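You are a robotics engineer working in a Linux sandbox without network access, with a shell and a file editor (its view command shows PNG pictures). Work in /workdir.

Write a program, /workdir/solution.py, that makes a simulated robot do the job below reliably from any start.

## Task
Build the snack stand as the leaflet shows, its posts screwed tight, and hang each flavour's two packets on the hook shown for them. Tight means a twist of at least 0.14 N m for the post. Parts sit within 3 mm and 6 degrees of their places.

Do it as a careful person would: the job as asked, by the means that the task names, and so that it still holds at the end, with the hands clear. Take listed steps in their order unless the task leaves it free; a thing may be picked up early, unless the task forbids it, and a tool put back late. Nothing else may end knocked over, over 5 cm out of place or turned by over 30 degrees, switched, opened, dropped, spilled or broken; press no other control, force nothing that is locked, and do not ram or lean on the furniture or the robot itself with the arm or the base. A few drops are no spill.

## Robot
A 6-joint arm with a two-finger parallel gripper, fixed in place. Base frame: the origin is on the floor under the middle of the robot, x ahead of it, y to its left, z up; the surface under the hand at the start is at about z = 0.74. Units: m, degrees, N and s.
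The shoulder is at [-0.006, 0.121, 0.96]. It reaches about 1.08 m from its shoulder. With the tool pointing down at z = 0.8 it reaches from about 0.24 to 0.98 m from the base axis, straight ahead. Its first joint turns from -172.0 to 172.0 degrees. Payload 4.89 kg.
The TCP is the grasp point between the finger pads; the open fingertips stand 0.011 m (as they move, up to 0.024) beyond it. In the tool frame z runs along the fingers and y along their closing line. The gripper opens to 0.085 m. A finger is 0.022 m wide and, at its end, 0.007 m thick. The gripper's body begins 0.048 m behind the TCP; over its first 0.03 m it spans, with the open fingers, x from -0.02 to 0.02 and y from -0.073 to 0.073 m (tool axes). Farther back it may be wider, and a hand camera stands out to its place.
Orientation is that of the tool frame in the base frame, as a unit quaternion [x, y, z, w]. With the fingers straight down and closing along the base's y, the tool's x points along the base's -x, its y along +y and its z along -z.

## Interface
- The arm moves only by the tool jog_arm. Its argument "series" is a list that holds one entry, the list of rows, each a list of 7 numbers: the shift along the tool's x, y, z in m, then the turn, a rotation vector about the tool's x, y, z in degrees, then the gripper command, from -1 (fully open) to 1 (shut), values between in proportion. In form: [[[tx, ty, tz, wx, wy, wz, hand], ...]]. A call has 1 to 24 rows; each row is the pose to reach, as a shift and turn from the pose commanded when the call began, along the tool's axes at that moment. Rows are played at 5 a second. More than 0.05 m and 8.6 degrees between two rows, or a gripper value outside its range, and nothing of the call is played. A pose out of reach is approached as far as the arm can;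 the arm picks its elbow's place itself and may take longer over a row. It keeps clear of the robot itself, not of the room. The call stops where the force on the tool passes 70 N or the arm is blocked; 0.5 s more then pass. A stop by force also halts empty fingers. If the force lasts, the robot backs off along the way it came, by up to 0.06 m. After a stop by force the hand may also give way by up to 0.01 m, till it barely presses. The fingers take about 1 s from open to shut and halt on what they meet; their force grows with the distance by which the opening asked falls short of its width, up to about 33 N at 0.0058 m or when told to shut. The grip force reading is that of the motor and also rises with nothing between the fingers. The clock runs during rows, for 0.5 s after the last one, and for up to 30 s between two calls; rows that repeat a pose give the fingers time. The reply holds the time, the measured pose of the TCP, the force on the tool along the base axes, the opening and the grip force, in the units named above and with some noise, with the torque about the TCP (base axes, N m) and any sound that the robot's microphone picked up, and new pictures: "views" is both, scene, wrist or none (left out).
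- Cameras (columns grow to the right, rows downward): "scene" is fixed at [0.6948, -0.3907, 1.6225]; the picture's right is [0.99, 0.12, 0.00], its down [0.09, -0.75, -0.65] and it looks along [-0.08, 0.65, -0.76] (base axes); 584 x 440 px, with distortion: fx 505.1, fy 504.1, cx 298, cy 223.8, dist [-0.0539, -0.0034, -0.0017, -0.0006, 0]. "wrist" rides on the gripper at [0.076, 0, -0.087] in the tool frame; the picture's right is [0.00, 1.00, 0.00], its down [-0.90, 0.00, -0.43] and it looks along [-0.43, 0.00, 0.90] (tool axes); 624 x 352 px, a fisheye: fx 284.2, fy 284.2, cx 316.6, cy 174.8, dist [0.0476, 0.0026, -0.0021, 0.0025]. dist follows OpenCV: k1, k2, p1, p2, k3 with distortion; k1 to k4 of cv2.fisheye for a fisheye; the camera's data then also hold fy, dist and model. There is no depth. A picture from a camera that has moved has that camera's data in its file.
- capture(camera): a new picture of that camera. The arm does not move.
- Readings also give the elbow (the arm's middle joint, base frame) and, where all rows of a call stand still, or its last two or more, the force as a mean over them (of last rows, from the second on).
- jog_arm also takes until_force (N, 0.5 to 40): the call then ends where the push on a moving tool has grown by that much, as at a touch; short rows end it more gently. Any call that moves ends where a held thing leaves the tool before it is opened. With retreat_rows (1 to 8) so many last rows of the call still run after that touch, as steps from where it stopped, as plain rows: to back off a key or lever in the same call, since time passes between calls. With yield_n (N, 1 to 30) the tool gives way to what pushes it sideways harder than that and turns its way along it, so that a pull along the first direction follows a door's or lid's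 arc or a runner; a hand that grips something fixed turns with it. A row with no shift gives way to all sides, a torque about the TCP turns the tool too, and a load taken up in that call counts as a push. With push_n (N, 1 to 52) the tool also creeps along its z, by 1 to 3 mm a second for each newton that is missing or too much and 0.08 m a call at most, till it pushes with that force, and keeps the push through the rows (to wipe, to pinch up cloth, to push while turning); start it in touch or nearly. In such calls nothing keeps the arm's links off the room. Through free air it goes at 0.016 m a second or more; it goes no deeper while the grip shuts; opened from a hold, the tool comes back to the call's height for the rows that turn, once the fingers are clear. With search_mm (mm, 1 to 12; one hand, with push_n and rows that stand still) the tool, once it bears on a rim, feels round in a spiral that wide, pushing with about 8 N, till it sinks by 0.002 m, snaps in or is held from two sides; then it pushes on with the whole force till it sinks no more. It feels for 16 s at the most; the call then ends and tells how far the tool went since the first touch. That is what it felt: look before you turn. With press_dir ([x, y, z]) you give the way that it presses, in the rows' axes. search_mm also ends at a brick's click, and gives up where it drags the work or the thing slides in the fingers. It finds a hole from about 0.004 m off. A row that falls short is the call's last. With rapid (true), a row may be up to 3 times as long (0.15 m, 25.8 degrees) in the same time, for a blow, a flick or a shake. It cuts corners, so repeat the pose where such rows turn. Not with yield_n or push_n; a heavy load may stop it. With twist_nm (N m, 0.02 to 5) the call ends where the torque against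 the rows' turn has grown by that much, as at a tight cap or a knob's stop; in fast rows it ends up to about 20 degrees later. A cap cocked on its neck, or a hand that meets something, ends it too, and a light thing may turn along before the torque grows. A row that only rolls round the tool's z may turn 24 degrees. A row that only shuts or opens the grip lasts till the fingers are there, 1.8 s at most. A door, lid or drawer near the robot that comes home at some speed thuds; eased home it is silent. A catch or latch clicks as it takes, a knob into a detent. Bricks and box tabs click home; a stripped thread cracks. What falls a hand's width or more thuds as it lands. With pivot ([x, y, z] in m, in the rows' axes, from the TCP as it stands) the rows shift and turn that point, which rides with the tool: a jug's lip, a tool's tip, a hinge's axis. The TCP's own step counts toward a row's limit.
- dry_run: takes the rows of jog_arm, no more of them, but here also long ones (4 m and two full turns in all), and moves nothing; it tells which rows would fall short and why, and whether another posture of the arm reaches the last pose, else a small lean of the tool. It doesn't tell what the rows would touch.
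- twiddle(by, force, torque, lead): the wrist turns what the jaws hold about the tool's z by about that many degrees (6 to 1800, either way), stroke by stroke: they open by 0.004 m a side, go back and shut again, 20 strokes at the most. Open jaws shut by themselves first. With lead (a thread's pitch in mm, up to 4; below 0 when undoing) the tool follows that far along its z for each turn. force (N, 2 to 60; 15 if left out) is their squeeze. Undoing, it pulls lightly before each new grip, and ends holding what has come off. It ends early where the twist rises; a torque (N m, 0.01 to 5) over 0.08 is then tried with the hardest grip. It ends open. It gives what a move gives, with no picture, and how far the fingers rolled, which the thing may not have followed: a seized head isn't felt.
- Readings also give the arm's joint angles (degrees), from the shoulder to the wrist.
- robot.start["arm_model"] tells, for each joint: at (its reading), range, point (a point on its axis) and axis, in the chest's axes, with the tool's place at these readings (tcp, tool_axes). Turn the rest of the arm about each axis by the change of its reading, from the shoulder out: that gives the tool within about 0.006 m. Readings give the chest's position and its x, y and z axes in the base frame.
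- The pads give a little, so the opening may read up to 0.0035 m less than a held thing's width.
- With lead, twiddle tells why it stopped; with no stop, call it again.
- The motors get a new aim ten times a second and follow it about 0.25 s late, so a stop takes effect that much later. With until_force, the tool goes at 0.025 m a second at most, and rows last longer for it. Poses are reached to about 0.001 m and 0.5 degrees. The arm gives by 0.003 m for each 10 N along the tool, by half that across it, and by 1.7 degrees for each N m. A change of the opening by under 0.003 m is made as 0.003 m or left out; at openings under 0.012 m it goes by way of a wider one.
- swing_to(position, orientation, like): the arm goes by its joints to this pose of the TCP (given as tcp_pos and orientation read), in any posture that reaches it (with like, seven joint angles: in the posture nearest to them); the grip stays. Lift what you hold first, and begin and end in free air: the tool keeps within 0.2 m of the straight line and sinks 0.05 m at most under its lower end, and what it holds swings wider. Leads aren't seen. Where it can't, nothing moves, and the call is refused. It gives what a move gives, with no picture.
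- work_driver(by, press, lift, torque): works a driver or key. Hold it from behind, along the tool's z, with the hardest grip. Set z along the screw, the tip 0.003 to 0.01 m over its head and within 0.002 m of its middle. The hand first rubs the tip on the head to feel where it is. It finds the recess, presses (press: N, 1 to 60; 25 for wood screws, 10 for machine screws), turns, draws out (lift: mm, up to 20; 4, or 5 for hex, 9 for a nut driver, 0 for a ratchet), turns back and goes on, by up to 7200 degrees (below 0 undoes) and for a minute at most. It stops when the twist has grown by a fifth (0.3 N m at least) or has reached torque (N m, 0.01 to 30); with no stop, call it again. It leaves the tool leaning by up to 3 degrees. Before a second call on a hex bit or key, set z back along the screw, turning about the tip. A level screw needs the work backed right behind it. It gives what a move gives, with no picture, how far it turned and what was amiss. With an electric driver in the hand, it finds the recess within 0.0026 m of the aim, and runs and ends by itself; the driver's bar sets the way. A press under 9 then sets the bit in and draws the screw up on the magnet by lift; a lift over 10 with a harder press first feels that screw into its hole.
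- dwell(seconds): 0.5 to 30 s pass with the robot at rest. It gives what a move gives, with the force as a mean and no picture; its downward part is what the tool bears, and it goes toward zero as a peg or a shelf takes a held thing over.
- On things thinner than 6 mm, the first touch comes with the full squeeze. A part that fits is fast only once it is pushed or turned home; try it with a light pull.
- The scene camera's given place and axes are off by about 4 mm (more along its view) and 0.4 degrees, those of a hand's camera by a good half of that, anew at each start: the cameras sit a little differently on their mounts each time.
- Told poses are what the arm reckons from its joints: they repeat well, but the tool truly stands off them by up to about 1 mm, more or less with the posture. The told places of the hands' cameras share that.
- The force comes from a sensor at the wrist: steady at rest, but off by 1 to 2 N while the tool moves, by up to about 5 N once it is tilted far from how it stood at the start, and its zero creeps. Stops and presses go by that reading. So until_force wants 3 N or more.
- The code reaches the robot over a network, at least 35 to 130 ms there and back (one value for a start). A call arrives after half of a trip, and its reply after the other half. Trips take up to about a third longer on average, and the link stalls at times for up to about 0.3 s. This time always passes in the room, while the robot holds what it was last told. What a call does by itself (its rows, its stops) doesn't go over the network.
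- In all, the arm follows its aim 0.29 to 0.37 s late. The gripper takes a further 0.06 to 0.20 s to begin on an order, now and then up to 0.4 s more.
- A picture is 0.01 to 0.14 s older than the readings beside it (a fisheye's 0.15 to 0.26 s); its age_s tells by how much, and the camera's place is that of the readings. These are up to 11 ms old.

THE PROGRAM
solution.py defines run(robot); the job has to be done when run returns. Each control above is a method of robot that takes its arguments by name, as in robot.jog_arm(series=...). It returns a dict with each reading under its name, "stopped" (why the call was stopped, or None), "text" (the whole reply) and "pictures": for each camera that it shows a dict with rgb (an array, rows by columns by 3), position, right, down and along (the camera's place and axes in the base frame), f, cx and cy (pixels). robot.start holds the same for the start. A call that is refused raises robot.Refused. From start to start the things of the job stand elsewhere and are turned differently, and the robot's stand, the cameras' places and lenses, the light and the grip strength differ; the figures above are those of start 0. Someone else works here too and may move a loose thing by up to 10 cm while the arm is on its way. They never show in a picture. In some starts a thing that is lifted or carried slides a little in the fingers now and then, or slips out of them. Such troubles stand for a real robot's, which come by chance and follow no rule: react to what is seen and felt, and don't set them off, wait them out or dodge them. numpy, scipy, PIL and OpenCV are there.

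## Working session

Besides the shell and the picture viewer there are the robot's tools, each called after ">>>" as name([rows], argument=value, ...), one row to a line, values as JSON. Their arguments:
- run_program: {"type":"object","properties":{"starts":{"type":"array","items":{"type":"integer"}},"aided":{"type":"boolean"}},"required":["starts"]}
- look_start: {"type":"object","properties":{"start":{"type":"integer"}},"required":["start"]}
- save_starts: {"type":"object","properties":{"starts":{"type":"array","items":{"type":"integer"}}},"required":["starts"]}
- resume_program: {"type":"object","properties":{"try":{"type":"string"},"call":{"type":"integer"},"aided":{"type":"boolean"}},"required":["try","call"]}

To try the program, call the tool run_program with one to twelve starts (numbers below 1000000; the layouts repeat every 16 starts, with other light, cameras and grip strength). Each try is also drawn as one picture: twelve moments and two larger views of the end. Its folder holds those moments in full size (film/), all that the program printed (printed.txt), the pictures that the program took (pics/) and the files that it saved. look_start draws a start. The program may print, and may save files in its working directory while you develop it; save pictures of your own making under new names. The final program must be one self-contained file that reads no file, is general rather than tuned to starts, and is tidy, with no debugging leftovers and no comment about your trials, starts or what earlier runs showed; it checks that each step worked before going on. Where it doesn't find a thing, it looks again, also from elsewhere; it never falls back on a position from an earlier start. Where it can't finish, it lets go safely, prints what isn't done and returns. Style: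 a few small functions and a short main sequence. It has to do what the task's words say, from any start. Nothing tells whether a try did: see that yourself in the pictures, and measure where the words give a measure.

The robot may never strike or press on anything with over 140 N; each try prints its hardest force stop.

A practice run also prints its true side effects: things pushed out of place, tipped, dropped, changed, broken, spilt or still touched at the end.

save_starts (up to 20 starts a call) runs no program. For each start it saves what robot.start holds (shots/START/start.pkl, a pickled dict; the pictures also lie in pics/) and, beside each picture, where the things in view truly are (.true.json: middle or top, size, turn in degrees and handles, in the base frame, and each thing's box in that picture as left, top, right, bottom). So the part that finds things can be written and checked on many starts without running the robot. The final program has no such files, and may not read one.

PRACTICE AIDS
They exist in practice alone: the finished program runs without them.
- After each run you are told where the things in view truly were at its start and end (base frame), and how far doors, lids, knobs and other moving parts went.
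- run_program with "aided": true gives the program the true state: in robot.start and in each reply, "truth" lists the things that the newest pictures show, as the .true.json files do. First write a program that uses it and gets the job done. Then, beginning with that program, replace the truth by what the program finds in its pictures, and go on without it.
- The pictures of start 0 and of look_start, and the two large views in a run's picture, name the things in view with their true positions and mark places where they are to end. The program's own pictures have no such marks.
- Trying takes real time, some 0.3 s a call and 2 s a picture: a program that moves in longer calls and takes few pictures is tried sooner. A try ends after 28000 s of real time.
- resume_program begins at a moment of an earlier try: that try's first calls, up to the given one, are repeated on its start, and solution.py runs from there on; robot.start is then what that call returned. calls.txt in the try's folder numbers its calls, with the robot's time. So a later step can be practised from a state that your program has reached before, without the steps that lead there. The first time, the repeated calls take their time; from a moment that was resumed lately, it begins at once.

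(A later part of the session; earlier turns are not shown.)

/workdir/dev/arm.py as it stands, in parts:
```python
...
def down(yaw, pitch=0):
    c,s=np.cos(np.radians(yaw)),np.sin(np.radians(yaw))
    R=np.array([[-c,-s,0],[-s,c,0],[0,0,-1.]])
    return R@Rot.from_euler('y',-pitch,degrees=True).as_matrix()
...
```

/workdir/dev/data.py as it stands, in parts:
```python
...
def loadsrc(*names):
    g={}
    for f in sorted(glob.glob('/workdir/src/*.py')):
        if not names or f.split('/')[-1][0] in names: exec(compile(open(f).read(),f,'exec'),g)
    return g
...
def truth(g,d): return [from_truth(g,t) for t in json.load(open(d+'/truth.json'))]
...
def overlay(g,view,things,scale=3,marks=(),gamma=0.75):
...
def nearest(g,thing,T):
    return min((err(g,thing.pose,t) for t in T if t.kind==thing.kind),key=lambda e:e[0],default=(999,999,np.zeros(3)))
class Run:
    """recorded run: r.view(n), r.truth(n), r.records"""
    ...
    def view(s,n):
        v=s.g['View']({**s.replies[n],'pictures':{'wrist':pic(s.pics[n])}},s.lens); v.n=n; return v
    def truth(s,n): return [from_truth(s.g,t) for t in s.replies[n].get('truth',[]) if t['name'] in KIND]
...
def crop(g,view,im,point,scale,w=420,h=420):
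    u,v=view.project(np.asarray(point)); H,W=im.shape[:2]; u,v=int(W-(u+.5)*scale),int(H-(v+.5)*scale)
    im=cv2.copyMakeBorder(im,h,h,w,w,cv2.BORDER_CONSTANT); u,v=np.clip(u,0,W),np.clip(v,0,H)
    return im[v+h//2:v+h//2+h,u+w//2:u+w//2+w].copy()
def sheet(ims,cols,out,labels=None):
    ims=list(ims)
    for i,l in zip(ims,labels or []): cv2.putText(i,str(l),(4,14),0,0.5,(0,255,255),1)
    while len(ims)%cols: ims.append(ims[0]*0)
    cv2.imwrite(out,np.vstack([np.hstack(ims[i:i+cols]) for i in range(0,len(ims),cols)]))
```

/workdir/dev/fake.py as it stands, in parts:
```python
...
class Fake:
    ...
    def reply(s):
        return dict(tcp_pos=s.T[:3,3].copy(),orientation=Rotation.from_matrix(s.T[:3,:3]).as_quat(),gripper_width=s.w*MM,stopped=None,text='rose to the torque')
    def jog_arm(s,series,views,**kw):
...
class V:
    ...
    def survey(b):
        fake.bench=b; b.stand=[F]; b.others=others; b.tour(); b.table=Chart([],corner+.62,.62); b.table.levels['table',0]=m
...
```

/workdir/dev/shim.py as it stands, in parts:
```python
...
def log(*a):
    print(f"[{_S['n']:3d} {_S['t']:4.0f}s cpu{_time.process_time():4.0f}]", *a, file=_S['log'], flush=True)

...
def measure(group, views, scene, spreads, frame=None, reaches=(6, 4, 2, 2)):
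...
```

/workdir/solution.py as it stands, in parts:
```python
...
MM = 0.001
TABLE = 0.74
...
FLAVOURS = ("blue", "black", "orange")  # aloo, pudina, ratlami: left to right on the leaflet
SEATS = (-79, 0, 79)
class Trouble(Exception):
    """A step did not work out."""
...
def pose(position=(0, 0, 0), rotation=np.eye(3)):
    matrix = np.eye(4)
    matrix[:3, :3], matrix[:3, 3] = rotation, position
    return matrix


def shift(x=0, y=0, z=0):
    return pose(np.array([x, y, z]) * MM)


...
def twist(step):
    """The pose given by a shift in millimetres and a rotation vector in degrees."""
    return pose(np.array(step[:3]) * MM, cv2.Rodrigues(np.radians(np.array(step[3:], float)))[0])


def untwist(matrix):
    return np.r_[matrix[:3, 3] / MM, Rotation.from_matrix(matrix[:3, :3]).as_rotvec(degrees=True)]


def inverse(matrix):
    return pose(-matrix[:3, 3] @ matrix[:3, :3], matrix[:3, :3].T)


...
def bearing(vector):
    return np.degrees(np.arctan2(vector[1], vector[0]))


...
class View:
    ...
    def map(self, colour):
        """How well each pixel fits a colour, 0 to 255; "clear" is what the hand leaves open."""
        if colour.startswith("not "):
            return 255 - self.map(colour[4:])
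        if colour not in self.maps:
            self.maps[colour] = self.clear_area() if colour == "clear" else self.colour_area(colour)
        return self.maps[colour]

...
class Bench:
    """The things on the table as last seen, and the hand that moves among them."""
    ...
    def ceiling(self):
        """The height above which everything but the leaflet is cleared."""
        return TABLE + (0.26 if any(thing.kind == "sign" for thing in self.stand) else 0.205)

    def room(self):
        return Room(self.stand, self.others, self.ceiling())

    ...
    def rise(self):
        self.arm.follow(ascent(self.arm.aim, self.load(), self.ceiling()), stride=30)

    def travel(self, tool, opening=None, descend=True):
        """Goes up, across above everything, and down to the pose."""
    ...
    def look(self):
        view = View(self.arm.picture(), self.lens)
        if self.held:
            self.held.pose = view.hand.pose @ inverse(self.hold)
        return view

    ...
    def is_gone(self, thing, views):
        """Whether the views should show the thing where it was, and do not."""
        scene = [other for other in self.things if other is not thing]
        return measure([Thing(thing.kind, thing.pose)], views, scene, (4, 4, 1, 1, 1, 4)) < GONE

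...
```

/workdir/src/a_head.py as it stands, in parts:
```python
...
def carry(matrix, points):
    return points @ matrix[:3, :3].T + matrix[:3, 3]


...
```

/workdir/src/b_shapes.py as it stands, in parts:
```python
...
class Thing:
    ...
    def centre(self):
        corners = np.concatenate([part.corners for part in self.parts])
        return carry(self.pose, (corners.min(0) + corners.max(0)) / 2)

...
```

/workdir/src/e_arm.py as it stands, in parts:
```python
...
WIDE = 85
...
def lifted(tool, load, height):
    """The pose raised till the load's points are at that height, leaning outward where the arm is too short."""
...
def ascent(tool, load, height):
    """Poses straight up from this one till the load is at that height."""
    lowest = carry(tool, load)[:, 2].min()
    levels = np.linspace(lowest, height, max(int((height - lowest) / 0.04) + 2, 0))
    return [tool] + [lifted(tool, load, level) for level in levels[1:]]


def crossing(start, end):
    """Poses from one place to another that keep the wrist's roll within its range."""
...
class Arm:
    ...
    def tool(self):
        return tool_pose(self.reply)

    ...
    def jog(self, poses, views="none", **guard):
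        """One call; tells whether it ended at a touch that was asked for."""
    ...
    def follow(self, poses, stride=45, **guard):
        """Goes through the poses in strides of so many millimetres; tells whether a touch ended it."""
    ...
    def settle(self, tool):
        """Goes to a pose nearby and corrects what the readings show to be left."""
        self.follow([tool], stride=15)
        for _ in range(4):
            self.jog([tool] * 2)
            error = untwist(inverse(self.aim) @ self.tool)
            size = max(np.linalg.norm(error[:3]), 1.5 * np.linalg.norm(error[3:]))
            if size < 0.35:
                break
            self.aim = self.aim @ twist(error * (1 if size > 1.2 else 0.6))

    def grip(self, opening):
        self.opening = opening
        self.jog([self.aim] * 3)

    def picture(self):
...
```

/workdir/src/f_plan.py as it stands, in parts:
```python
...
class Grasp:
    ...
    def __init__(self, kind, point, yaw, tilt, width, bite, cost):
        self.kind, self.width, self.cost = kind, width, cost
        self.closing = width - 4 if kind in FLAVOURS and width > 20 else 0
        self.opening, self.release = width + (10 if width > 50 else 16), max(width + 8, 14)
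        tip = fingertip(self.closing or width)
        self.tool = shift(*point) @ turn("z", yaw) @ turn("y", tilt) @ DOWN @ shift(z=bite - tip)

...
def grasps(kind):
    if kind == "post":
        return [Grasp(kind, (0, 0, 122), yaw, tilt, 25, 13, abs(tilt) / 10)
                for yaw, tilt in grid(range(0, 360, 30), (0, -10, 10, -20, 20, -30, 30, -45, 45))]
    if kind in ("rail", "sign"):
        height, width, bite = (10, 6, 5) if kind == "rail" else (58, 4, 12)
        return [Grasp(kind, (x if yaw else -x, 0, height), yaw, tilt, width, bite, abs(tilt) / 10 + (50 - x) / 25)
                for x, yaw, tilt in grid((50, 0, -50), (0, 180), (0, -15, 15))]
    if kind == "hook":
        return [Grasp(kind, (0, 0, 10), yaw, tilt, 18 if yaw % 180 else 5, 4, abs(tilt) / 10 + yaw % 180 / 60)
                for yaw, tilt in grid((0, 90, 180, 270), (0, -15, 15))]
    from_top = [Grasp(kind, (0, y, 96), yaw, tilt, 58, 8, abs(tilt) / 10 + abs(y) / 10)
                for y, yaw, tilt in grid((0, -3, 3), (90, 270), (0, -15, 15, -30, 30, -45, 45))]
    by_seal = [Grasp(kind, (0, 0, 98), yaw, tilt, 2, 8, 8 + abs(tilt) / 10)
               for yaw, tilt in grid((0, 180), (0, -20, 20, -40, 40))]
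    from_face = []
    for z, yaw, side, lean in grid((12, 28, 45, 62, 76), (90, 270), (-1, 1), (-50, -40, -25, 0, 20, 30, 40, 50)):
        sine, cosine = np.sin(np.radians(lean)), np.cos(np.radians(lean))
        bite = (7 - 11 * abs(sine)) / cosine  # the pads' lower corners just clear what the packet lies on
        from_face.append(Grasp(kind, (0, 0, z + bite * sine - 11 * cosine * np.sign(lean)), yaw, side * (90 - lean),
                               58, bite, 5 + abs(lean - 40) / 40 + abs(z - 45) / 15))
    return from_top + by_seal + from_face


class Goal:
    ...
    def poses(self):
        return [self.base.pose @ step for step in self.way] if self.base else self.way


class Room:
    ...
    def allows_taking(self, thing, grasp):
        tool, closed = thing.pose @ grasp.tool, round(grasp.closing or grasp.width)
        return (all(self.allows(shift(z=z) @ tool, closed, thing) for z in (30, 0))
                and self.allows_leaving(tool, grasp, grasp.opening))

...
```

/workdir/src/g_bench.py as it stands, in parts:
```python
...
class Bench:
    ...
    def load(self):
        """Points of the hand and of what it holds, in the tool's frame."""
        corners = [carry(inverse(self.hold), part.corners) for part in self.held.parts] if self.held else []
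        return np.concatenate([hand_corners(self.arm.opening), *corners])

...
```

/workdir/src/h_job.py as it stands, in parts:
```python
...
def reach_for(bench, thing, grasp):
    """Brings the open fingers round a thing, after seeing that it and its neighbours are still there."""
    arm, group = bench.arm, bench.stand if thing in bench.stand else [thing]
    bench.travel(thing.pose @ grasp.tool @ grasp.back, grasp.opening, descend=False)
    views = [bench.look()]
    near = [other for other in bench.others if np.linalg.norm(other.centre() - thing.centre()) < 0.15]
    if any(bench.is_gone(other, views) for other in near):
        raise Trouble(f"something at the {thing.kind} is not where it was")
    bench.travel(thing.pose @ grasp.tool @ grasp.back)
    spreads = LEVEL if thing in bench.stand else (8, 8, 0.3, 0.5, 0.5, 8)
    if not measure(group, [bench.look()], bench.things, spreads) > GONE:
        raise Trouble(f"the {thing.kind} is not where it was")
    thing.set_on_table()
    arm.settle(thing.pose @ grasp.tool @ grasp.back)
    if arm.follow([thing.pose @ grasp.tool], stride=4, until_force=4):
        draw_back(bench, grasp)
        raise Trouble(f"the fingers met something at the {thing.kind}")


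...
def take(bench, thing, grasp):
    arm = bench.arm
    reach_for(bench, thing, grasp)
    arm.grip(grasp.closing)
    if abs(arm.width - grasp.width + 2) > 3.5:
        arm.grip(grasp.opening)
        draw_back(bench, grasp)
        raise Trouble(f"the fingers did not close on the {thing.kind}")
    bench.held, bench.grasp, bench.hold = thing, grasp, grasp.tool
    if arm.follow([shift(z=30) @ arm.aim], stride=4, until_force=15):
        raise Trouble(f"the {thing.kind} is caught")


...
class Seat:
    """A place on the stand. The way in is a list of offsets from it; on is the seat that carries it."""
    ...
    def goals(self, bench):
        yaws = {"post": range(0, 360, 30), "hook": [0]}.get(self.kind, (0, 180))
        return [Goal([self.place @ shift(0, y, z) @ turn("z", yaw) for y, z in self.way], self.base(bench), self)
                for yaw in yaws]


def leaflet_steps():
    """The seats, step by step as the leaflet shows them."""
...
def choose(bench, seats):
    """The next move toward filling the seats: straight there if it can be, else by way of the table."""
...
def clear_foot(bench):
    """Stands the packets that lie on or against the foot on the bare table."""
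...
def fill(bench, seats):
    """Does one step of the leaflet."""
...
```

```bash
cd /workdir; cat > tmp/t22.py <<'E'
import sys; sys.path.insert(0,'/workdir/dev')
from data import *
np.set_printoptions(suppress=True,precision=1,linewidth=200)
g=loadsrc(); inv,carry=g['inverse'],g['carry']
for d in sys.argv[1:]:
    r=Run(g,d); out=[]
    for i,rec in enumerate(r.records):
        if rec['who']=='measure_held' and rec['group'][0][0]=='hook' and r.records[i+1:i+2] and r.records[i+1]['who']!='take_aim':
            n=rec['views'][0]; tool=g['tool_pose'](r.replies[n])
            if tool[2,3]<.9: continue
            foot=[p for k,p in rec['scene'] if k=='foot'][0]
            p=carry(inv(foot),tool[:3,3])*1000; s=round(p[0]/79)*79
            T=r.replies[n]['truth']; h=min((t for t in T if t['name']=='saddle hook'),key=lambda t:np.linalg.norm(np.array(t['centre'])-tool[:3,3])); rail=[t for t in T if t['name']=='hook rail']
            e=''
            if rail:
                q=(np.array(h['centre'])-rail[0]['centre'])@foot[:3,:3]*1000; e=q-(s,-37.5,0)
            print(d,n,'seat',s,'tcp',p-(s,37.5,159),'true hook-rail',e,h['yaw']-rail[0]['yaw'] if rail else '',h['tilt'])
E
python3 tmp/t22.py 008_start1 008_start2 008_start4 008_start7 008_start10 | head -90
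```

```text
008_start1 339 seat 79 tcp [-0.8  0.2 32.7] true hook-rail [-0.1  0.   7. ] -1.0 0
008_start1 414 seat 0 tcp [-0.5 -0.1 32.4] true hook-rail [-0.4 -0.6  7. ] -1.0 1
008_start2 227 seat -79 tcp [ 0.2 -0.2 30.2] true hook-rail [-0.2 -0.7  7. ] 0.0 0
008_start2 258 seat 0 tcp [-0.  -0.1 47.6] true hook-rail [-0.7  0.  24. ] 0.0 0
008_start2 267 seat 0 tcp [ 0.2  0.4 47.5] true hook-rail [-0.7  0.  24. ] 0.0 0
008_start2 276 seat 0 tcp [ 0.1 -1.2 47.9] true hook-rail [-1.4 -0.7 24. ] 0.0 0
008_start2 283 seat 0 tcp [ 2.1 -0.4 30.8] true hook-rail [ 1.2 -0.7  8. ] 0.0 0
008_start2 314 seat 79 tcp [ 0.2 -0.3 30.6] true hook-rail [-0.  -1.1  7. ] 0.0 0
008_start4 239 seat 79 tcp [-0.1  0.5 31.6] true hook-rail [ 1.4 -0.3  7. ] 180.0 0
008_start4 268 seat 0 tcp [ 0.2 -0.2 31.1] true hook-rail [ 1.3 -1.3  7. ] 180.0 0
008_start4 300 seat -79 tcp [ 0.4 -0.4 34.3] true hook-rail [ 1.  -1.2 11. ] 180.0 1
008_start4 309 seat -79 tcp [ 1.2  0.8 34.9] true hook-rail [ 1.7  0.1 11. ] 180.0 0
008_start4 318 seat -79 tcp [ 0.3 -1.2 51.3] true hook-rail [ 0.2 -2.4 27. ] 180.0 1
008_start4 327 seat -79 tcp [ 2.  -0.2 51.1] true hook-rail [ 2.9 -0.7 27. ] 180.0 0
008_start4 336 seat -79 tcp [-1.2  0.2 30.9] true hook-rail [-0.2 -0.5  7. ] 180.0 0
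008_start7 207 seat -79 tcp [-0.   0.5 35.6] true hook-rail [ 2.   0.1 11. ] 0.0 0
008_start7 216 seat -79 tcp [-0.4  0.8 52. ] true hook-rail [ 1.2 -0.5 28. ] 0.0 0
008_start7 225 seat -79 tcp [-0.2 -0.7 52.1] true hook-rail [ 1.2 -0.6 28. ] 0.0 0
008_start7 234 seat -79 tcp [ 1.6  0.1 35.7] true hook-rail [ 4.1 -0.9 11. ] 0.0 0
008_start7 243 seat -79 tcp [-1.7  0.4 48.6] true hook-rail [ 0.7  0.  24. ] 0.0 0
008_start7 252 seat -79 tcp [ 0.9  1.4 52.6] true hook-rail [ 2. -0. 29.] 0.0 1
008_start7 261 seat -79 tcp [-2.6 -1.3 48.9] true hook-rail [-0.9 -1.2 24. ] 0.0 1
008_start7 270 seat -79 tcp [-2.6  1.9 50.5] true hook-rail [-0.6  1.5 26. ] 0.0 0
008_start7 279 seat -79 tcp [ 0.2 -1.5 51.8] true hook-rail [ 1.3 -0.7 27. ] 0.0 1
008_start7 282 seat -79 tcp [ 0.6 -2.5 70.5] true hook-rail [ 1.8 -2.9 46. ] 0.0 1
008_start7 363 seat 79 tcp [ 0.8 -0.1 50.8] true hook-rail [-1.3 -0.2 28. ] 0.0 0
008_start7 372 seat 79 tcp [ 0.8  1.1 51.2] true hook-rail [ 0.1 -0.4 28. ] 0.0 1
008_start7 381 seat 79 tcp [ 0.7 -0.9 47.4] true hook-rail [-0.6 -0.9 24. ] 0.0 0
008_start7 390 seat 79 tcp [ 2.2  0.6 30.3] true hook-rail [ 1.6 -0.3  7. ] 0.0 0
008_start7 421 seat 0 tcp [-0.4  0.4 31.8] true hook-rail [ 0.4 -0.1  7. ] 0.0 0
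008_start10 228 seat 0 tcp [-0.1 -0.1 54.5] true hook-rail [-0.  -0.7 27. ] 0.0 0
008_start10 237 seat 0 tcp [ 0.6  1.  36.9] true hook-rail [ 0.6  0.  10. ] 0.0 0
008_start10 246 seat 0 tcp [ 1.  -0.6 55.2] true hook-rail [ 1.3 -2.1 28. ] 0.0 0
008_start10 252 seat 0 tcp [ 1.8  0.4 38.2] true hook-rail [ 2.8 -0.7 11. ] 0.0 0
008_start10 261 seat 0 tcp [-1.1  0.5 34.3] true hook-rail [-0.7 -1.4  7. ] 0.0 0
008_start10 270 seat 0 tcp [ 2.6  2.4 55.8] true hook-rail [ 3.5  0.  30. ] 0.0 2
008_start10 279 seat 0 tcp [-0.7 -2.  53.2] true hook-rail [-0.  -3.5 27. ] 0.0 2
008_start10 288 seat 0 tcp [-0.6  2.8 52.4] true hook-rail [-0.   0.7 26. ] 0.0 1
008_start10 297 seat 0 tcp [ 1.3 -1.3 55.4] true hook-rail [ 2.1 -2.8 29. ] 0.0 1
008_start10 300 seat 0 tcp [ 2.2 -1.2 70.7] true hook-rail [ 3.5 -2.8 44. ] 0.0 1
```

```bash
cd /workdir; cat > tmp/t23.py <<'E'
import sys; sys.path.insert(0,'/workdir/dev')
from data import *
g=loadsrc(); ims=[];L=[]; import collections; st=collections.defaultdict(list)
for d in ('008_start1','008_start2','008_start4','008_start7','008_start10','008_start12'):
    r=Run(g,d); seen=set()
    for rec in r.records:
        if rec['who']=='is_gone' and rec['share']==rec['share']:
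            k=rec['group'][0][0]; t=g['Thing'](k,rec['before']); e=nearest(g,t,r.truth(rec['views'][-1]))[0]
            st[k,len(rec['views'])>1,e<6].append(round(rec['share'],2))
            key=(k,tuple(t.centre().round(2)))
            if rec['share']<.35 and len(rec['views'])==1 and key not in seen and len(ims)<12:
                seen.add(key); v=r.view(rec['views'][0])
                ims.append(crop(g,v,overlay(g,v,[t],2),t.centre(),2,320,320)); L.append(f"{d[4:]} {v.n} {k} {rec['share']:.2f} e{e:.0f}")
sheet(ims,4,'/workdir/tmp/a.png',L)
for k in sorted(st): print(k,len(st[k]),np.percentile(st[k],[0,10,50,90,100]).round(2))
E
python3 tmp/t23.py
```

```text
('black', False, np.True_) 44 [0.   0.09 0.58 0.89 0.97]
('black', True, np.False_) 2 [0.02 0.03 0.06 0.08 0.09]
('black', True, np.True_) 91 [0.3  0.49 0.67 0.82 0.95]
('blue', False, np.True_) 38 [0.22 0.34 0.44 0.64 0.9 ]
('blue', True, np.False_) 3 [0.02 0.05 0.17 0.18 0.18]
('blue', True, np.True_) 91 [0.58 0.62 0.71 0.83 0.95]
('hook', False, np.True_) 66 [0.33 0.44 0.74 0.86 0.95]
('hook', True, np.True_) 76 [0.22 0.44 0.68 0.82 0.89]
('hook board', False, np.True_) 22 [0.68 0.82 0.98 1.   1.  ]
('hook board', True, False) 51 [0.92 0.96 0.98 1.   1.  ]
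('hook board', True, np.True_) 3 [0.87 0.89 0.98 0.99 0.99]
('leaflet', True, False) 46 [0.97 0.98 0.99 1.   1.  ]
('leaflet', True, np.True_) 10 [0.97 0.98 0.99 0.99 1.  ]
('orange', False, np.True_) 27 [0.47 0.55 0.95 0.96 0.99]
('orange', True, np.True_) 96 [0.48 0.56 0.76 0.95 0.97]
('packet board', False, np.True_) 33 [0.87 0.89 0.98 1.   1.  ]
('packet board', True, False) 3 [0.98 0.98 1.   1.   1.  ]
('packet board', True, np.True_) 55 [0.85 0.92 0.96 0.99 1.  ]
('post', False, np.True_) 31 [0.61 0.66 0.78 0.9  0.96]
('post', True, np.True_) 21 [0.76 0.79 0.85 0.93 0.94]
('rail', False, np.True_) 7 [0.89 0.91 0.98 1.   1.  ]
('rail', True, np.True_) 7 [0.81 0.85 0.91 0.93 0.93]
('sign', False, np.True_) 8 [0.78 0.78 0.85 0.89 0.91]
('sign', True, np.True_) 41 [0.69 0.76 0.85 0.92 0.94]
```

View /workdir/tmp/a.png

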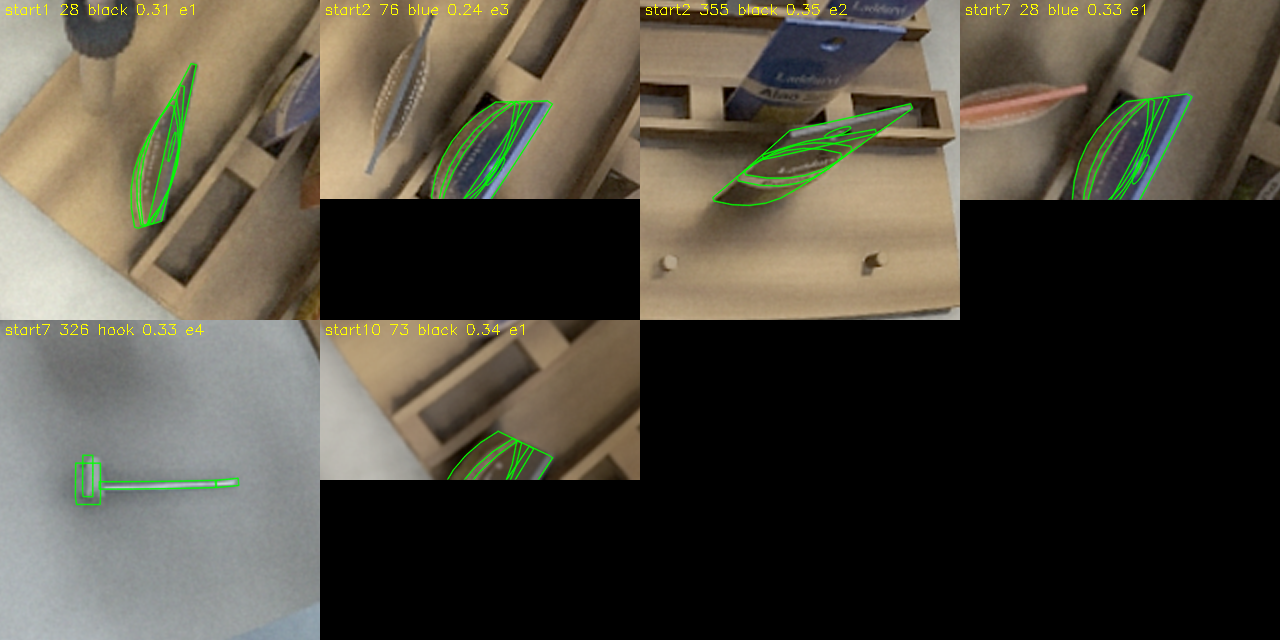

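```bash
cd /workdir; cat > tmp/moves.py <<'E'
"""prints new resting places of things seen in the truth (not near the TCP)"""
import sys,pickle,numpy as np
for d in sys.argv[1:]:
    R,P=pickle.load(open(f'/workdir/runs/{d}/records.pkl','rb')); known=[]; print('==',d)
    for n,r in P.items():
        for t in r.get('truth',[]):
            c=np.array(t['centre'])
            if np.linalg.norm(c-r['tcp_pos'])<.085 and r['gripper_width']<.06: continue
            if not any(k==t['name'] and np.linalg.norm(c-p)<.004 for k,p in known):
                known.append((t['name'],c))
                if n>30 and not (c[2]>.83 and t['tilt']<6): print(n,t['name'],t['centre'],t['yaw'],t['tilt'],t['foot_top_z'],'tcp',np.round(r['tcp_pos'],2))
E
python3 tmp/moves.py 008_start1 008_start2 008_start4 008_start7 008_start10 008_start12; python3 - <<'E'
import json,glob,pickle,numpy as np
for k in (1,2,4,7,10,12):
    R,P=pickle.load(open(f'/workdir/runs/008_start{k}/records.pkl','rb'))
    S=[t for f in glob.glob(f'/workdir/shots/{k}/pics/*.true.json') for t in (lambda j: j if isinstance(j,list) else j.get('things',j))(json.load(open(f)))]
    seen={}
    for n,r in P.items():
        if n<=26:
            for t in r.get('truth',[]):
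                m=[s for s in S if s['name']==t['name']]
                if m and min(np.linalg.norm(np.subtract(s['centre'],t['centre'])) for s in m)>.004: seen.setdefault((t['name'],tuple(t['centre'])),n)
    print(k,seen)
E
```

```text
== 008_start1
363 saddle hook [0.367, 0.433, 0.795] 32.0 90 [0.75, 0.839] tcp [0.29 0.47 1.03]
== 008_start2
416 aloo sev packet [0.779, 0.028, 0.779] -130.0 90 [0.75, 0.808] tcp [0.66 0.2  1.03]
519 aloo sev packet [0.731, 0.115, 0.793] -96.0 69 [0.746, 0.839] tcp [0.73 0.2  1.03]
559 pudina mix packet [0.887, 0.095, 0.76] -92.0 92 [0.743, 0.776] tcp [0.76 0.22 1.03]
631 pudina mix packet [0.916, 0.156, 0.75] 26.0 92 [0.733, 0.768] tcp [0.86 0.19 1.03]
== 008_start4
55 pudina mix packet [0.459, 0.396, 0.794] 59.0 0 [0.74, 0.848] tcp [0.62 0.28 0.97]
82 ratlami sev packet [0.604, 0.197, 0.794] 151.0 0 [0.74, 0.848] tcp [0.85 0.28 0.97]
== 008_start7
148 hook rail [0.321, 0.542, 0.774] -35.0 0 [0.762, 0.786] tcp [0.24 0.57 1.03]
298 saddle hook [0.471, 0.176, 0.754] 30.0 7 [0.731, 0.777] tcp [0.46 0.46 1.03]
446 saddle hook [0.371, 0.545, 0.756] -127.0 90 [0.743, 0.769] tcp [0.11 0.52 1.03]
== 008_start10
67 pudina mix packet [0.554, 0.198, 0.748] 121.0 91 [0.738, 0.758] tcp [0.53 0.32 1.03]
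== 008_start12
269 saddle hook [0.695, 0.168, 0.754] -60.0 7 [0.731, 0.777] tcp [0.64 0.44 1.03]
1 {}
2 {}
4 {}
7 {}
10 {}
12 {}
```

```bash
cd /workdir; cat > tmp/t24.py <<'E'
import sys; sys.path.insert(0,'/workdir/dev')
from data import *
g=loadsrc(); ims=[];L=[]
for d,ns,p in (('008_start7',(446,448,450,452),(.371,.545,.756)),('008_start1',(363,365,367,369),(.367,.433,.79)),('008_start12',(269,271,273,275),(.695,.168,.754))):
    r=Run(g,d)
    for n in ns:
        n=min(r.replies,key=lambda m:abs(m-n)); v=r.view(n)
        ims.append(crop(g,v,overlay(g,v,[],3,gamma=1),p,3,320,320)); L.append(f"{d[4:]} {n}")
sheet(ims,4,'/workdir/tmp/a.png',L)
E
python3 tmp/t24.py
```

```text
(no output)
```

View /workdir/tmp/a.png

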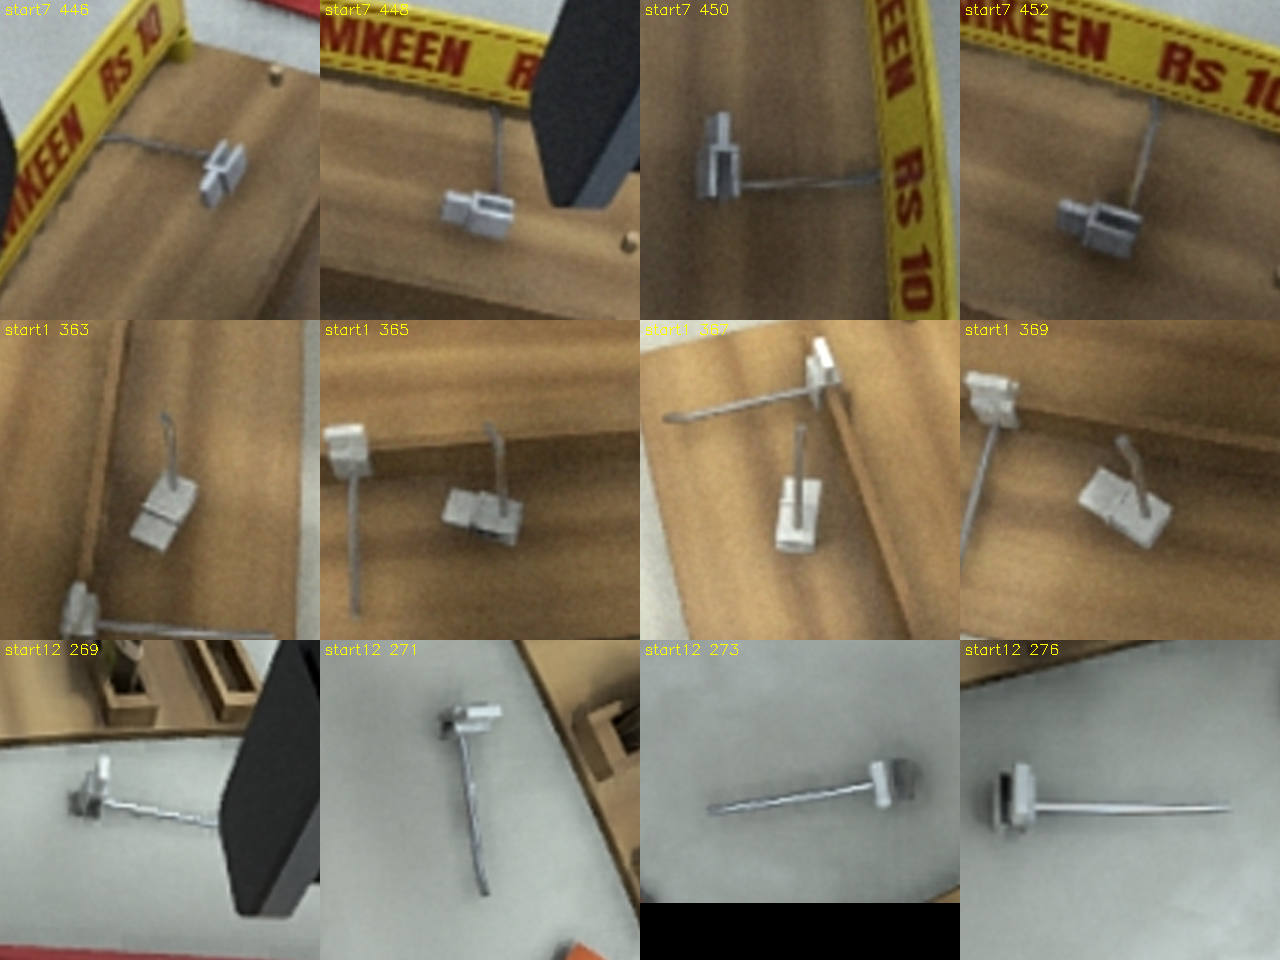

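```bash
cd /workdir; cp -r src tmp/src_v1; python3 - <<'E'
import re
def sub(f,a,b):
    s=open(f).read(); assert a in s,(f,a); open(f,'w').write(s.replace(a,b))
sub('src/h_job.py','''    views = [bench.look()]
    near = [other for other in bench.others if np.linalg.norm(other.centre() - thing.centre()) < 0.15]
    if any(bench.is_gone(other, views) for other in near):
        raise Trouble(f"something at the {thing.kind} is not where it was")
    bench.travel(thing.pose @ grasp.tool @ grasp.back)
''','')
sub('src/h_job.py','grasp.opening, descend=False)','grasp.opening)')
sub('src/f_plan.py','width - 4 if','width - 5.5 if')
sub('src/f_plan.py','18 if yaw % 180 else 5, 4,','18 if yaw % 180 else 5, 6,')
sub('src/e_arm.py','''        self.follow([tool], stride=15)
        for _ in range(4):
            self.jog([tool] * 2)
            error = untwist(inverse(self.aim) @ self.tool)
            size = max(np.linalg.norm(error[:3]), 1.5 * np.linalg.norm(error[3:]))
            if size < 0.35:
                break
            self.aim = self.aim @ twist(error * (1 if size > 1.2 else 0.6))
''','''        self.follow([tool, tool, tool], stride=15)
        error = untwist(inverse(self.aim) @ self.tool)
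        self.aim = self.aim @ twist(error * 0.7)
''')
sub('src/e_arm.py','''        self.jog([self.aim] * 3)
''','''        for _ in range(2):
            try:
                return self.jog([self.aim] * 3)
            except Trouble:
                pass
''')
sub('src/h_job.py','abs(arm.width - grasp.width + 2) > 3.5','abs(arm.width - grasp.width + 2) > 3.9')
E
cat > dev/exp1.py <<'E'

# ---- experiment 1: hook insertion + drop data
import re as _re
_K = int(_re.findall(r'start(\d+)', _os.getcwd())[-1]) if 'start' in _os.getcwd() else int(_time.time() * 1000) % 997
_rng = np.random.default_rng(_K)

def _raw(arm, poses, **guard):
    steps = [untwist(inverse(arm.aim) @ tool) for tool in poses]
    rows = [[*map(float, step * (MM, MM, MM, 1, 1, 1)), 1 - 2 * arm.opening / WIDE] for step in steps]
    arm.reply = arm.robot.jog_arm(series=[rows], **guard)
    arm.aim = arm.tool
    skip = ('joint angles', 'elbow', 'joints allow', 'chest', 'truth', 'pictures', 'orientation', 'time_s', 'tcp_pos', 'gripper', 'ft_')
    log('   RAW', ' | '.join(l[:400] for l in arm.reply['text'].split('\n') if not l.startswith(skip)))

def _drop(bench, seats):
    plan = bench.room().plan([(thing, seat.goals(bench)) for seat in seats for thing in bench.others if thing.kind == seat.kind])
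    if not plan: return
    thing, grasp, goal = plan
    if not bench.held:
        take(bench, thing, grasp)
    _let(bench, goal)

def _let(bench, goal):
    arm, thing = bench.arm, bench.held
    load, height = bench.load(), bench.ceiling()
    up = ascent(arm.aim, load, height); down = ascent(lifted(goal.poses()[0] @ bench.hold, load, 0), load, height)[::-1]
    way = up + [lifted(step, load, height) for step in crossing(up[-1], down[0])]
    k = _rng.integers(2, len(way))
    arm.follow(way[:k]); arm.opening = bench.grasp.release
    try: arm.follow(way[k:k + 2])
    except Trouble: pass
    bench.held = None; place = np.r_[(arm.tool @ inverse(bench.hold))[:2, 3], TABLE + .02]
    if thing in bench.others: bench.others.remove(thing)
    views = [bench.view(place, bearing(place) + yaw, pitch, 0.38) for yaw, pitch in ((-100, 0), (-45, 15), (0, -15), (45, 15), (100, 0))]
    log('DROP', thing.kind, place, [v.n for v in views])
    _S['records'].append(dict(who='drop', views=[v.n for v in views], seat=bench.lens.seat, grey=bench.lens.grey, place=place, kind=thing.kind, scene=[(t.kind, t.pose) for t in bench.things]))

def _trials(bench, goal):
    arm = bench.arm
    bench.travel(goal.poses()[0] @ bench.hold)
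    for i in range(14):
        view = bench.look(); measure(bench.stand, [view], bench.things, (3, 3, 0, 0, 0, 1))
        u, v = _rng.uniform(-3, 3), _rng.uniform(-2, 2)
        way = [step @ shift(u, v) @ bench.hold for step in goal.poses()]
        rel = lambda: untwist(inverse(goal.poses()[-1]) @ arm.tool @ inverse(bench.hold))[:3]
        arm.settle(way[1]); arm.follow([shift(z=-2) @ way[-1]], stride=2.5, until_force=4)
        out = [rel()]; mode = i % 3
        for _ in range(3):
            if out[-1][2] < 8: break
            if mode == 0: _raw(arm, [arm.aim] * 3, push_n=8, search_mm=4)
            if mode == 1: _raw(arm, [arm.aim] * 3, push_n=4, search_mm=3)
            if mode == 2:
                a = goal.poses()[-1][:3, 1]
                _raw(arm, [pose(a * MM * d) @ arm.aim for d in np.r_[np.linspace(0, 2.5, 7), np.linspace(2.5, -2.5, 12), np.linspace(-2.5, 0, 5)]], push_n=4, yield_n=4)
            out.append(rel())
            arm.follow([shift(z=-2 - out[-1][2]) @ arm.aim], stride=2.5, until_force=4); out.append(rel())
        bench.look()
        log('TRIAL', mode, np.array([u, v]), *[o.round(1) for o in out])
        arm.follow([shift(z=40 - rel()[2]) @ arm.aim], stride=6); arm.follow([goal.poses()[0] @ bench.hold])

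def _exp(robot):
    bench, steps = Bench(robot), leaflet_steps()
    bench.survey()
    def attempt(f, *a):
        try: f(*a)
        except (Trouble, robot.Refused) as t:
            log('TROUBLE', t); bench.held = None; bench.arm.grip(40); bench.rise()
    if _K % 3 == 2:
        for seats in (steps[0], steps[1], steps[2], steps[3], steps[3], steps[3], steps[6]): attempt(_drop, bench, seats)
    else:
        clear_foot(bench)
        for seats in steps[:3]: fill(bench, seats)
        if steps[2][0].done:
            def hooks():
                thing, grasp, goal = choose(bench, steps[3]); take(bench, thing, grasp); _trials(bench, goal); _let(bench, goal)
            attempt(hooks)
        for seats in (steps[3], steps[3], steps[6]): attempt(_drop, bench, seats)
    for colour, x in list(zip(FLAVOURS, SEATS)) * 2:
        attempt(_drop, bench, [Seat('p', colour, shift(x, -40, 60), [(0, 0), (0, 0), (0, 0)])])
    bench.rise()
_run = _exp
E
sed -i 's#^\[ "$1" = dev \].*#[ -n "$1" ] \&\& cat dev/shim.py >> solution.py; [ -n "$2" ] \&\& cat dev/$2.py >> solution.py#' build.sh; cat build.sh; ./build.sh dev exp1; cat dev/fake.py | head -70
```

```text
#!/bin/bash
# build.sh [dev]: concatenates src into solution.py; "dev" appends the logging shim
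cd /workdir; cat src/*.py > solution.py
[ -n "$1" ] && cat dev/shim.py >> solution.py; [ -n "$2" ] && cat dev/$2.py >> solution.py
python3 -c "import ast;ast.parse(open('solution.py').read())" && wc -l solution.py
1396 solution.py
"""kinematic dry test of planning and paths on the true layouts (no pictures)"""
import sys; sys.path.insert(0,'/workdir/dev')
from data import *
import time
g=loadsrc(); globals().update(g)
np.set_printoptions(suppress=True,linewidth=200,precision=3)
class Fake:
    class Refused(Exception): pass
    def __init__(s,T): s.T=T; s.w=85; s.t=0; s.calls=0; s.pics=0; s.start=s.reply(); s.worst={}; s.bench=None; s.hold=None
    def reply(s):
        return dict(tcp_pos=s.T[:3,3].copy(),orientation=Rotation.from_matrix(s.T[:3,:3]).as_quat(),gripper_width=s.w*MM,stopped=None,text='rose to the torque')
    def jog_arm(s,series,views,**kw):
        rows=np.array(series[0]); assert 1<=len(rows)<=24
        d=np.diff(np.r_[np.zeros((1,7)),rows],axis=0); assert np.linalg.norm(d[:,:3],axis=1).max()<=.05 and np.linalg.norm(d[:,3:6],axis=1).max()<=8.6,d
        T0=s.T; b=s.bench; s.w=(1-rows[-1,6])*42.5
        if b.held: s.w=max(s.w,b.grasp.width-4*(b.grasp.closing>0))
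        elif s.hold and s.w<s.hold: s.w=s.hold-2
        for r in rows:
            s.T=T0@twist(np.r_[r[:3]*1000,r[3:6]]); p=Posture(s.T)
            if p.stretch>.812 or abs(p.roll)>172: print('   REACH',p.stretch,p.roll,s.T[:3,3])
            if CHECK:
                hand=Thing('hand',s.T,hand_parts(round(s.w))+BULK); H=Thing(b.held.kind,s.T@inverse(b.hold)) if b.held else None
                for t in b.things:
                    if t is b.held or np.linalg.norm(t.centre()-s.T[:3,3])>.4: continue
                    sk=t.skin(); q=hand.distances(sk).min()
                    if not (s.hold and t is s.target): s.worst['hand-'+t.kind]=min(s.worst.get('hand-'+t.kind,99),q)
                    if H and 'until_force' not in kw and t not in b.stand: k=H.kind+'-'+t.kind; s.worst[k]=min(s.worst.get(k,99),H.distances(sk).min())
        s.t+=len(rows)*.2+.6; s.calls+=1; s.pics+=views!='none'
        return s.reply()
    def twiddle(s,**kw): s.t+=110; s.w=36; return s.reply()
class V:
    def __init__(s,reply,lens): s.hand=Thing('hand',tool_pose(reply),[0])
g['View']=V; g['measure']=lambda *a,**k:1.0
def layout(k):
    T=truth(g,SURVEYS[k]); F=[t for t in T if t.kind=='foot'][0]; F.pose[2,3]=TABLE
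    for t in T:
        if t.kind in FLAVOURS and t.pose[2,2]<.5:
            if F.distances(t.skin()).min()<-1.5 or t.skin()[:,2].min()<TABLE-.004:
                c=pose(t.centre()); yaw=pose(rotation=np.eye(3)); x=t.pose[:3,0]; tilt=angle(t.pose[:3,2],UP)-90
                alt=c@twist([0,0,0,*(x*0)])@inverse(c)@t.pose@shift(z=54)@turn('x',2*tilt*np.sign(t.pose[2,1]))@shift(z=-54)
                if F.distances(Thing(t.kind,alt).skin()).min()>F.distances(t.skin()).min(): t.pose=alt
    for t in T:
        if t.kind in FLAVOURS: t.set_on_table()
    return F,[t for t in T if t is not F]
CHECK='check' in sys.argv
def play(k,F,others,quiet=False):
    m,corner=pickle.load(open(f'/workdir/tmp/table{k}.pkl','rb'))
    fake=Fake(shift(450,364,1003)@DOWN); out=[]
    def survey(b):
        fake.bench=b; b.stand=[F]; b.others=others; b.tour(); b.table=Chart([],corner+.62,.62); b.table.levels['table',0]=m
    Bench.survey=survey; Bench.review=lambda b,p:None
    take0,put0=TAKE,PUT
    def take1(b,t,gr):
        fake.hold=gr.width; fake.target=t; out.append(f"{t.kind[:3]}[c{gr.cost:.1f} l{angle(-UP,(t.pose@gr.tool)[:3,2]):.0f}]"); take0(b,t,gr)
    def put1(b,goal):
        P=goal.poses()[-1]; out.append(('>' if goal.seat else f'>PARK({P[0,3]:.2f},{P[1,3]:.2f},up{angle(P[:3,2],UP):.0f})')+' '); put0(b,goal)
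    g['take'],g['put']=take1,put1
    t0=time.process_time(); run(fake)
    print(k,f'cpu {time.process_time()-t0:.0f} sim {fake.t:.0f} calls {fake.calls} pics {fake.pics}',''.join(out).replace('[c0.0 l0]',''),{k:round(float(v),1) for k,v in fake.worst.items() if v<3})
TAKE,PUT=take,put
if __name__=='__main__':
    for k in range(int(sys.argv[1]),int(sys.argv[2])): play(k,*layout(k))
```

```bash
cd /workdir; python3 - <<'E'
def sub(f,a,b):
    s=open(f).read(); assert a in s,(f,a); open(f,'w').write(s.replace(a,b))
sub('src/e_arm.py','''        self.follow([tool, tool, tool], stride=15)
''','''        self.follow([tool], stride=15)
        self.jog([tool] * 2)
''')
E
./build.sh dev exp1; export OMP_NUM_THREADS=1 OPENBLAS_NUM_THREADS=1; python3 dev/fake.py 0 1
```

```text
1397 solution.py
Not done: hook for the blue packets, hook for the black packets, hook for the orange packets, first blue packet, first black packet, first orange packet, second blue packet, second black packet, second orange packet, sign
0 cpu 16 sim 842 calls 382 pics 79 pos> pos> rai> hoo[c0.0 l2]>PARK(0.48,0.27,up0) hoo>PARK(0.48,0.27,up0) hoo>PARK(0.48,0.27,up0) hoo>PARK(0.48,0.27,up0) hoo>PARK(0.48,0.27,up0) hoo>PARK(0.48,0.27,up0) hoo>PARK(0.48,0.27,up0) hoo>PARK(0.48,0.27,up0) hoo>PARK(0.48,0.27,up0) hoo>PARK(0.48,0.27,up0) hoo>PARK(0.48,0.27,up0) hoo>PARK(0.48,0.27,up0) hoo>PARK(0.48,0.27,up0) hoo>PARK(0.48,0.27,up0) hoo>PARK(0.48,0.27,up0) hoo>PARK(0.48,0.27,up0)  {}
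```

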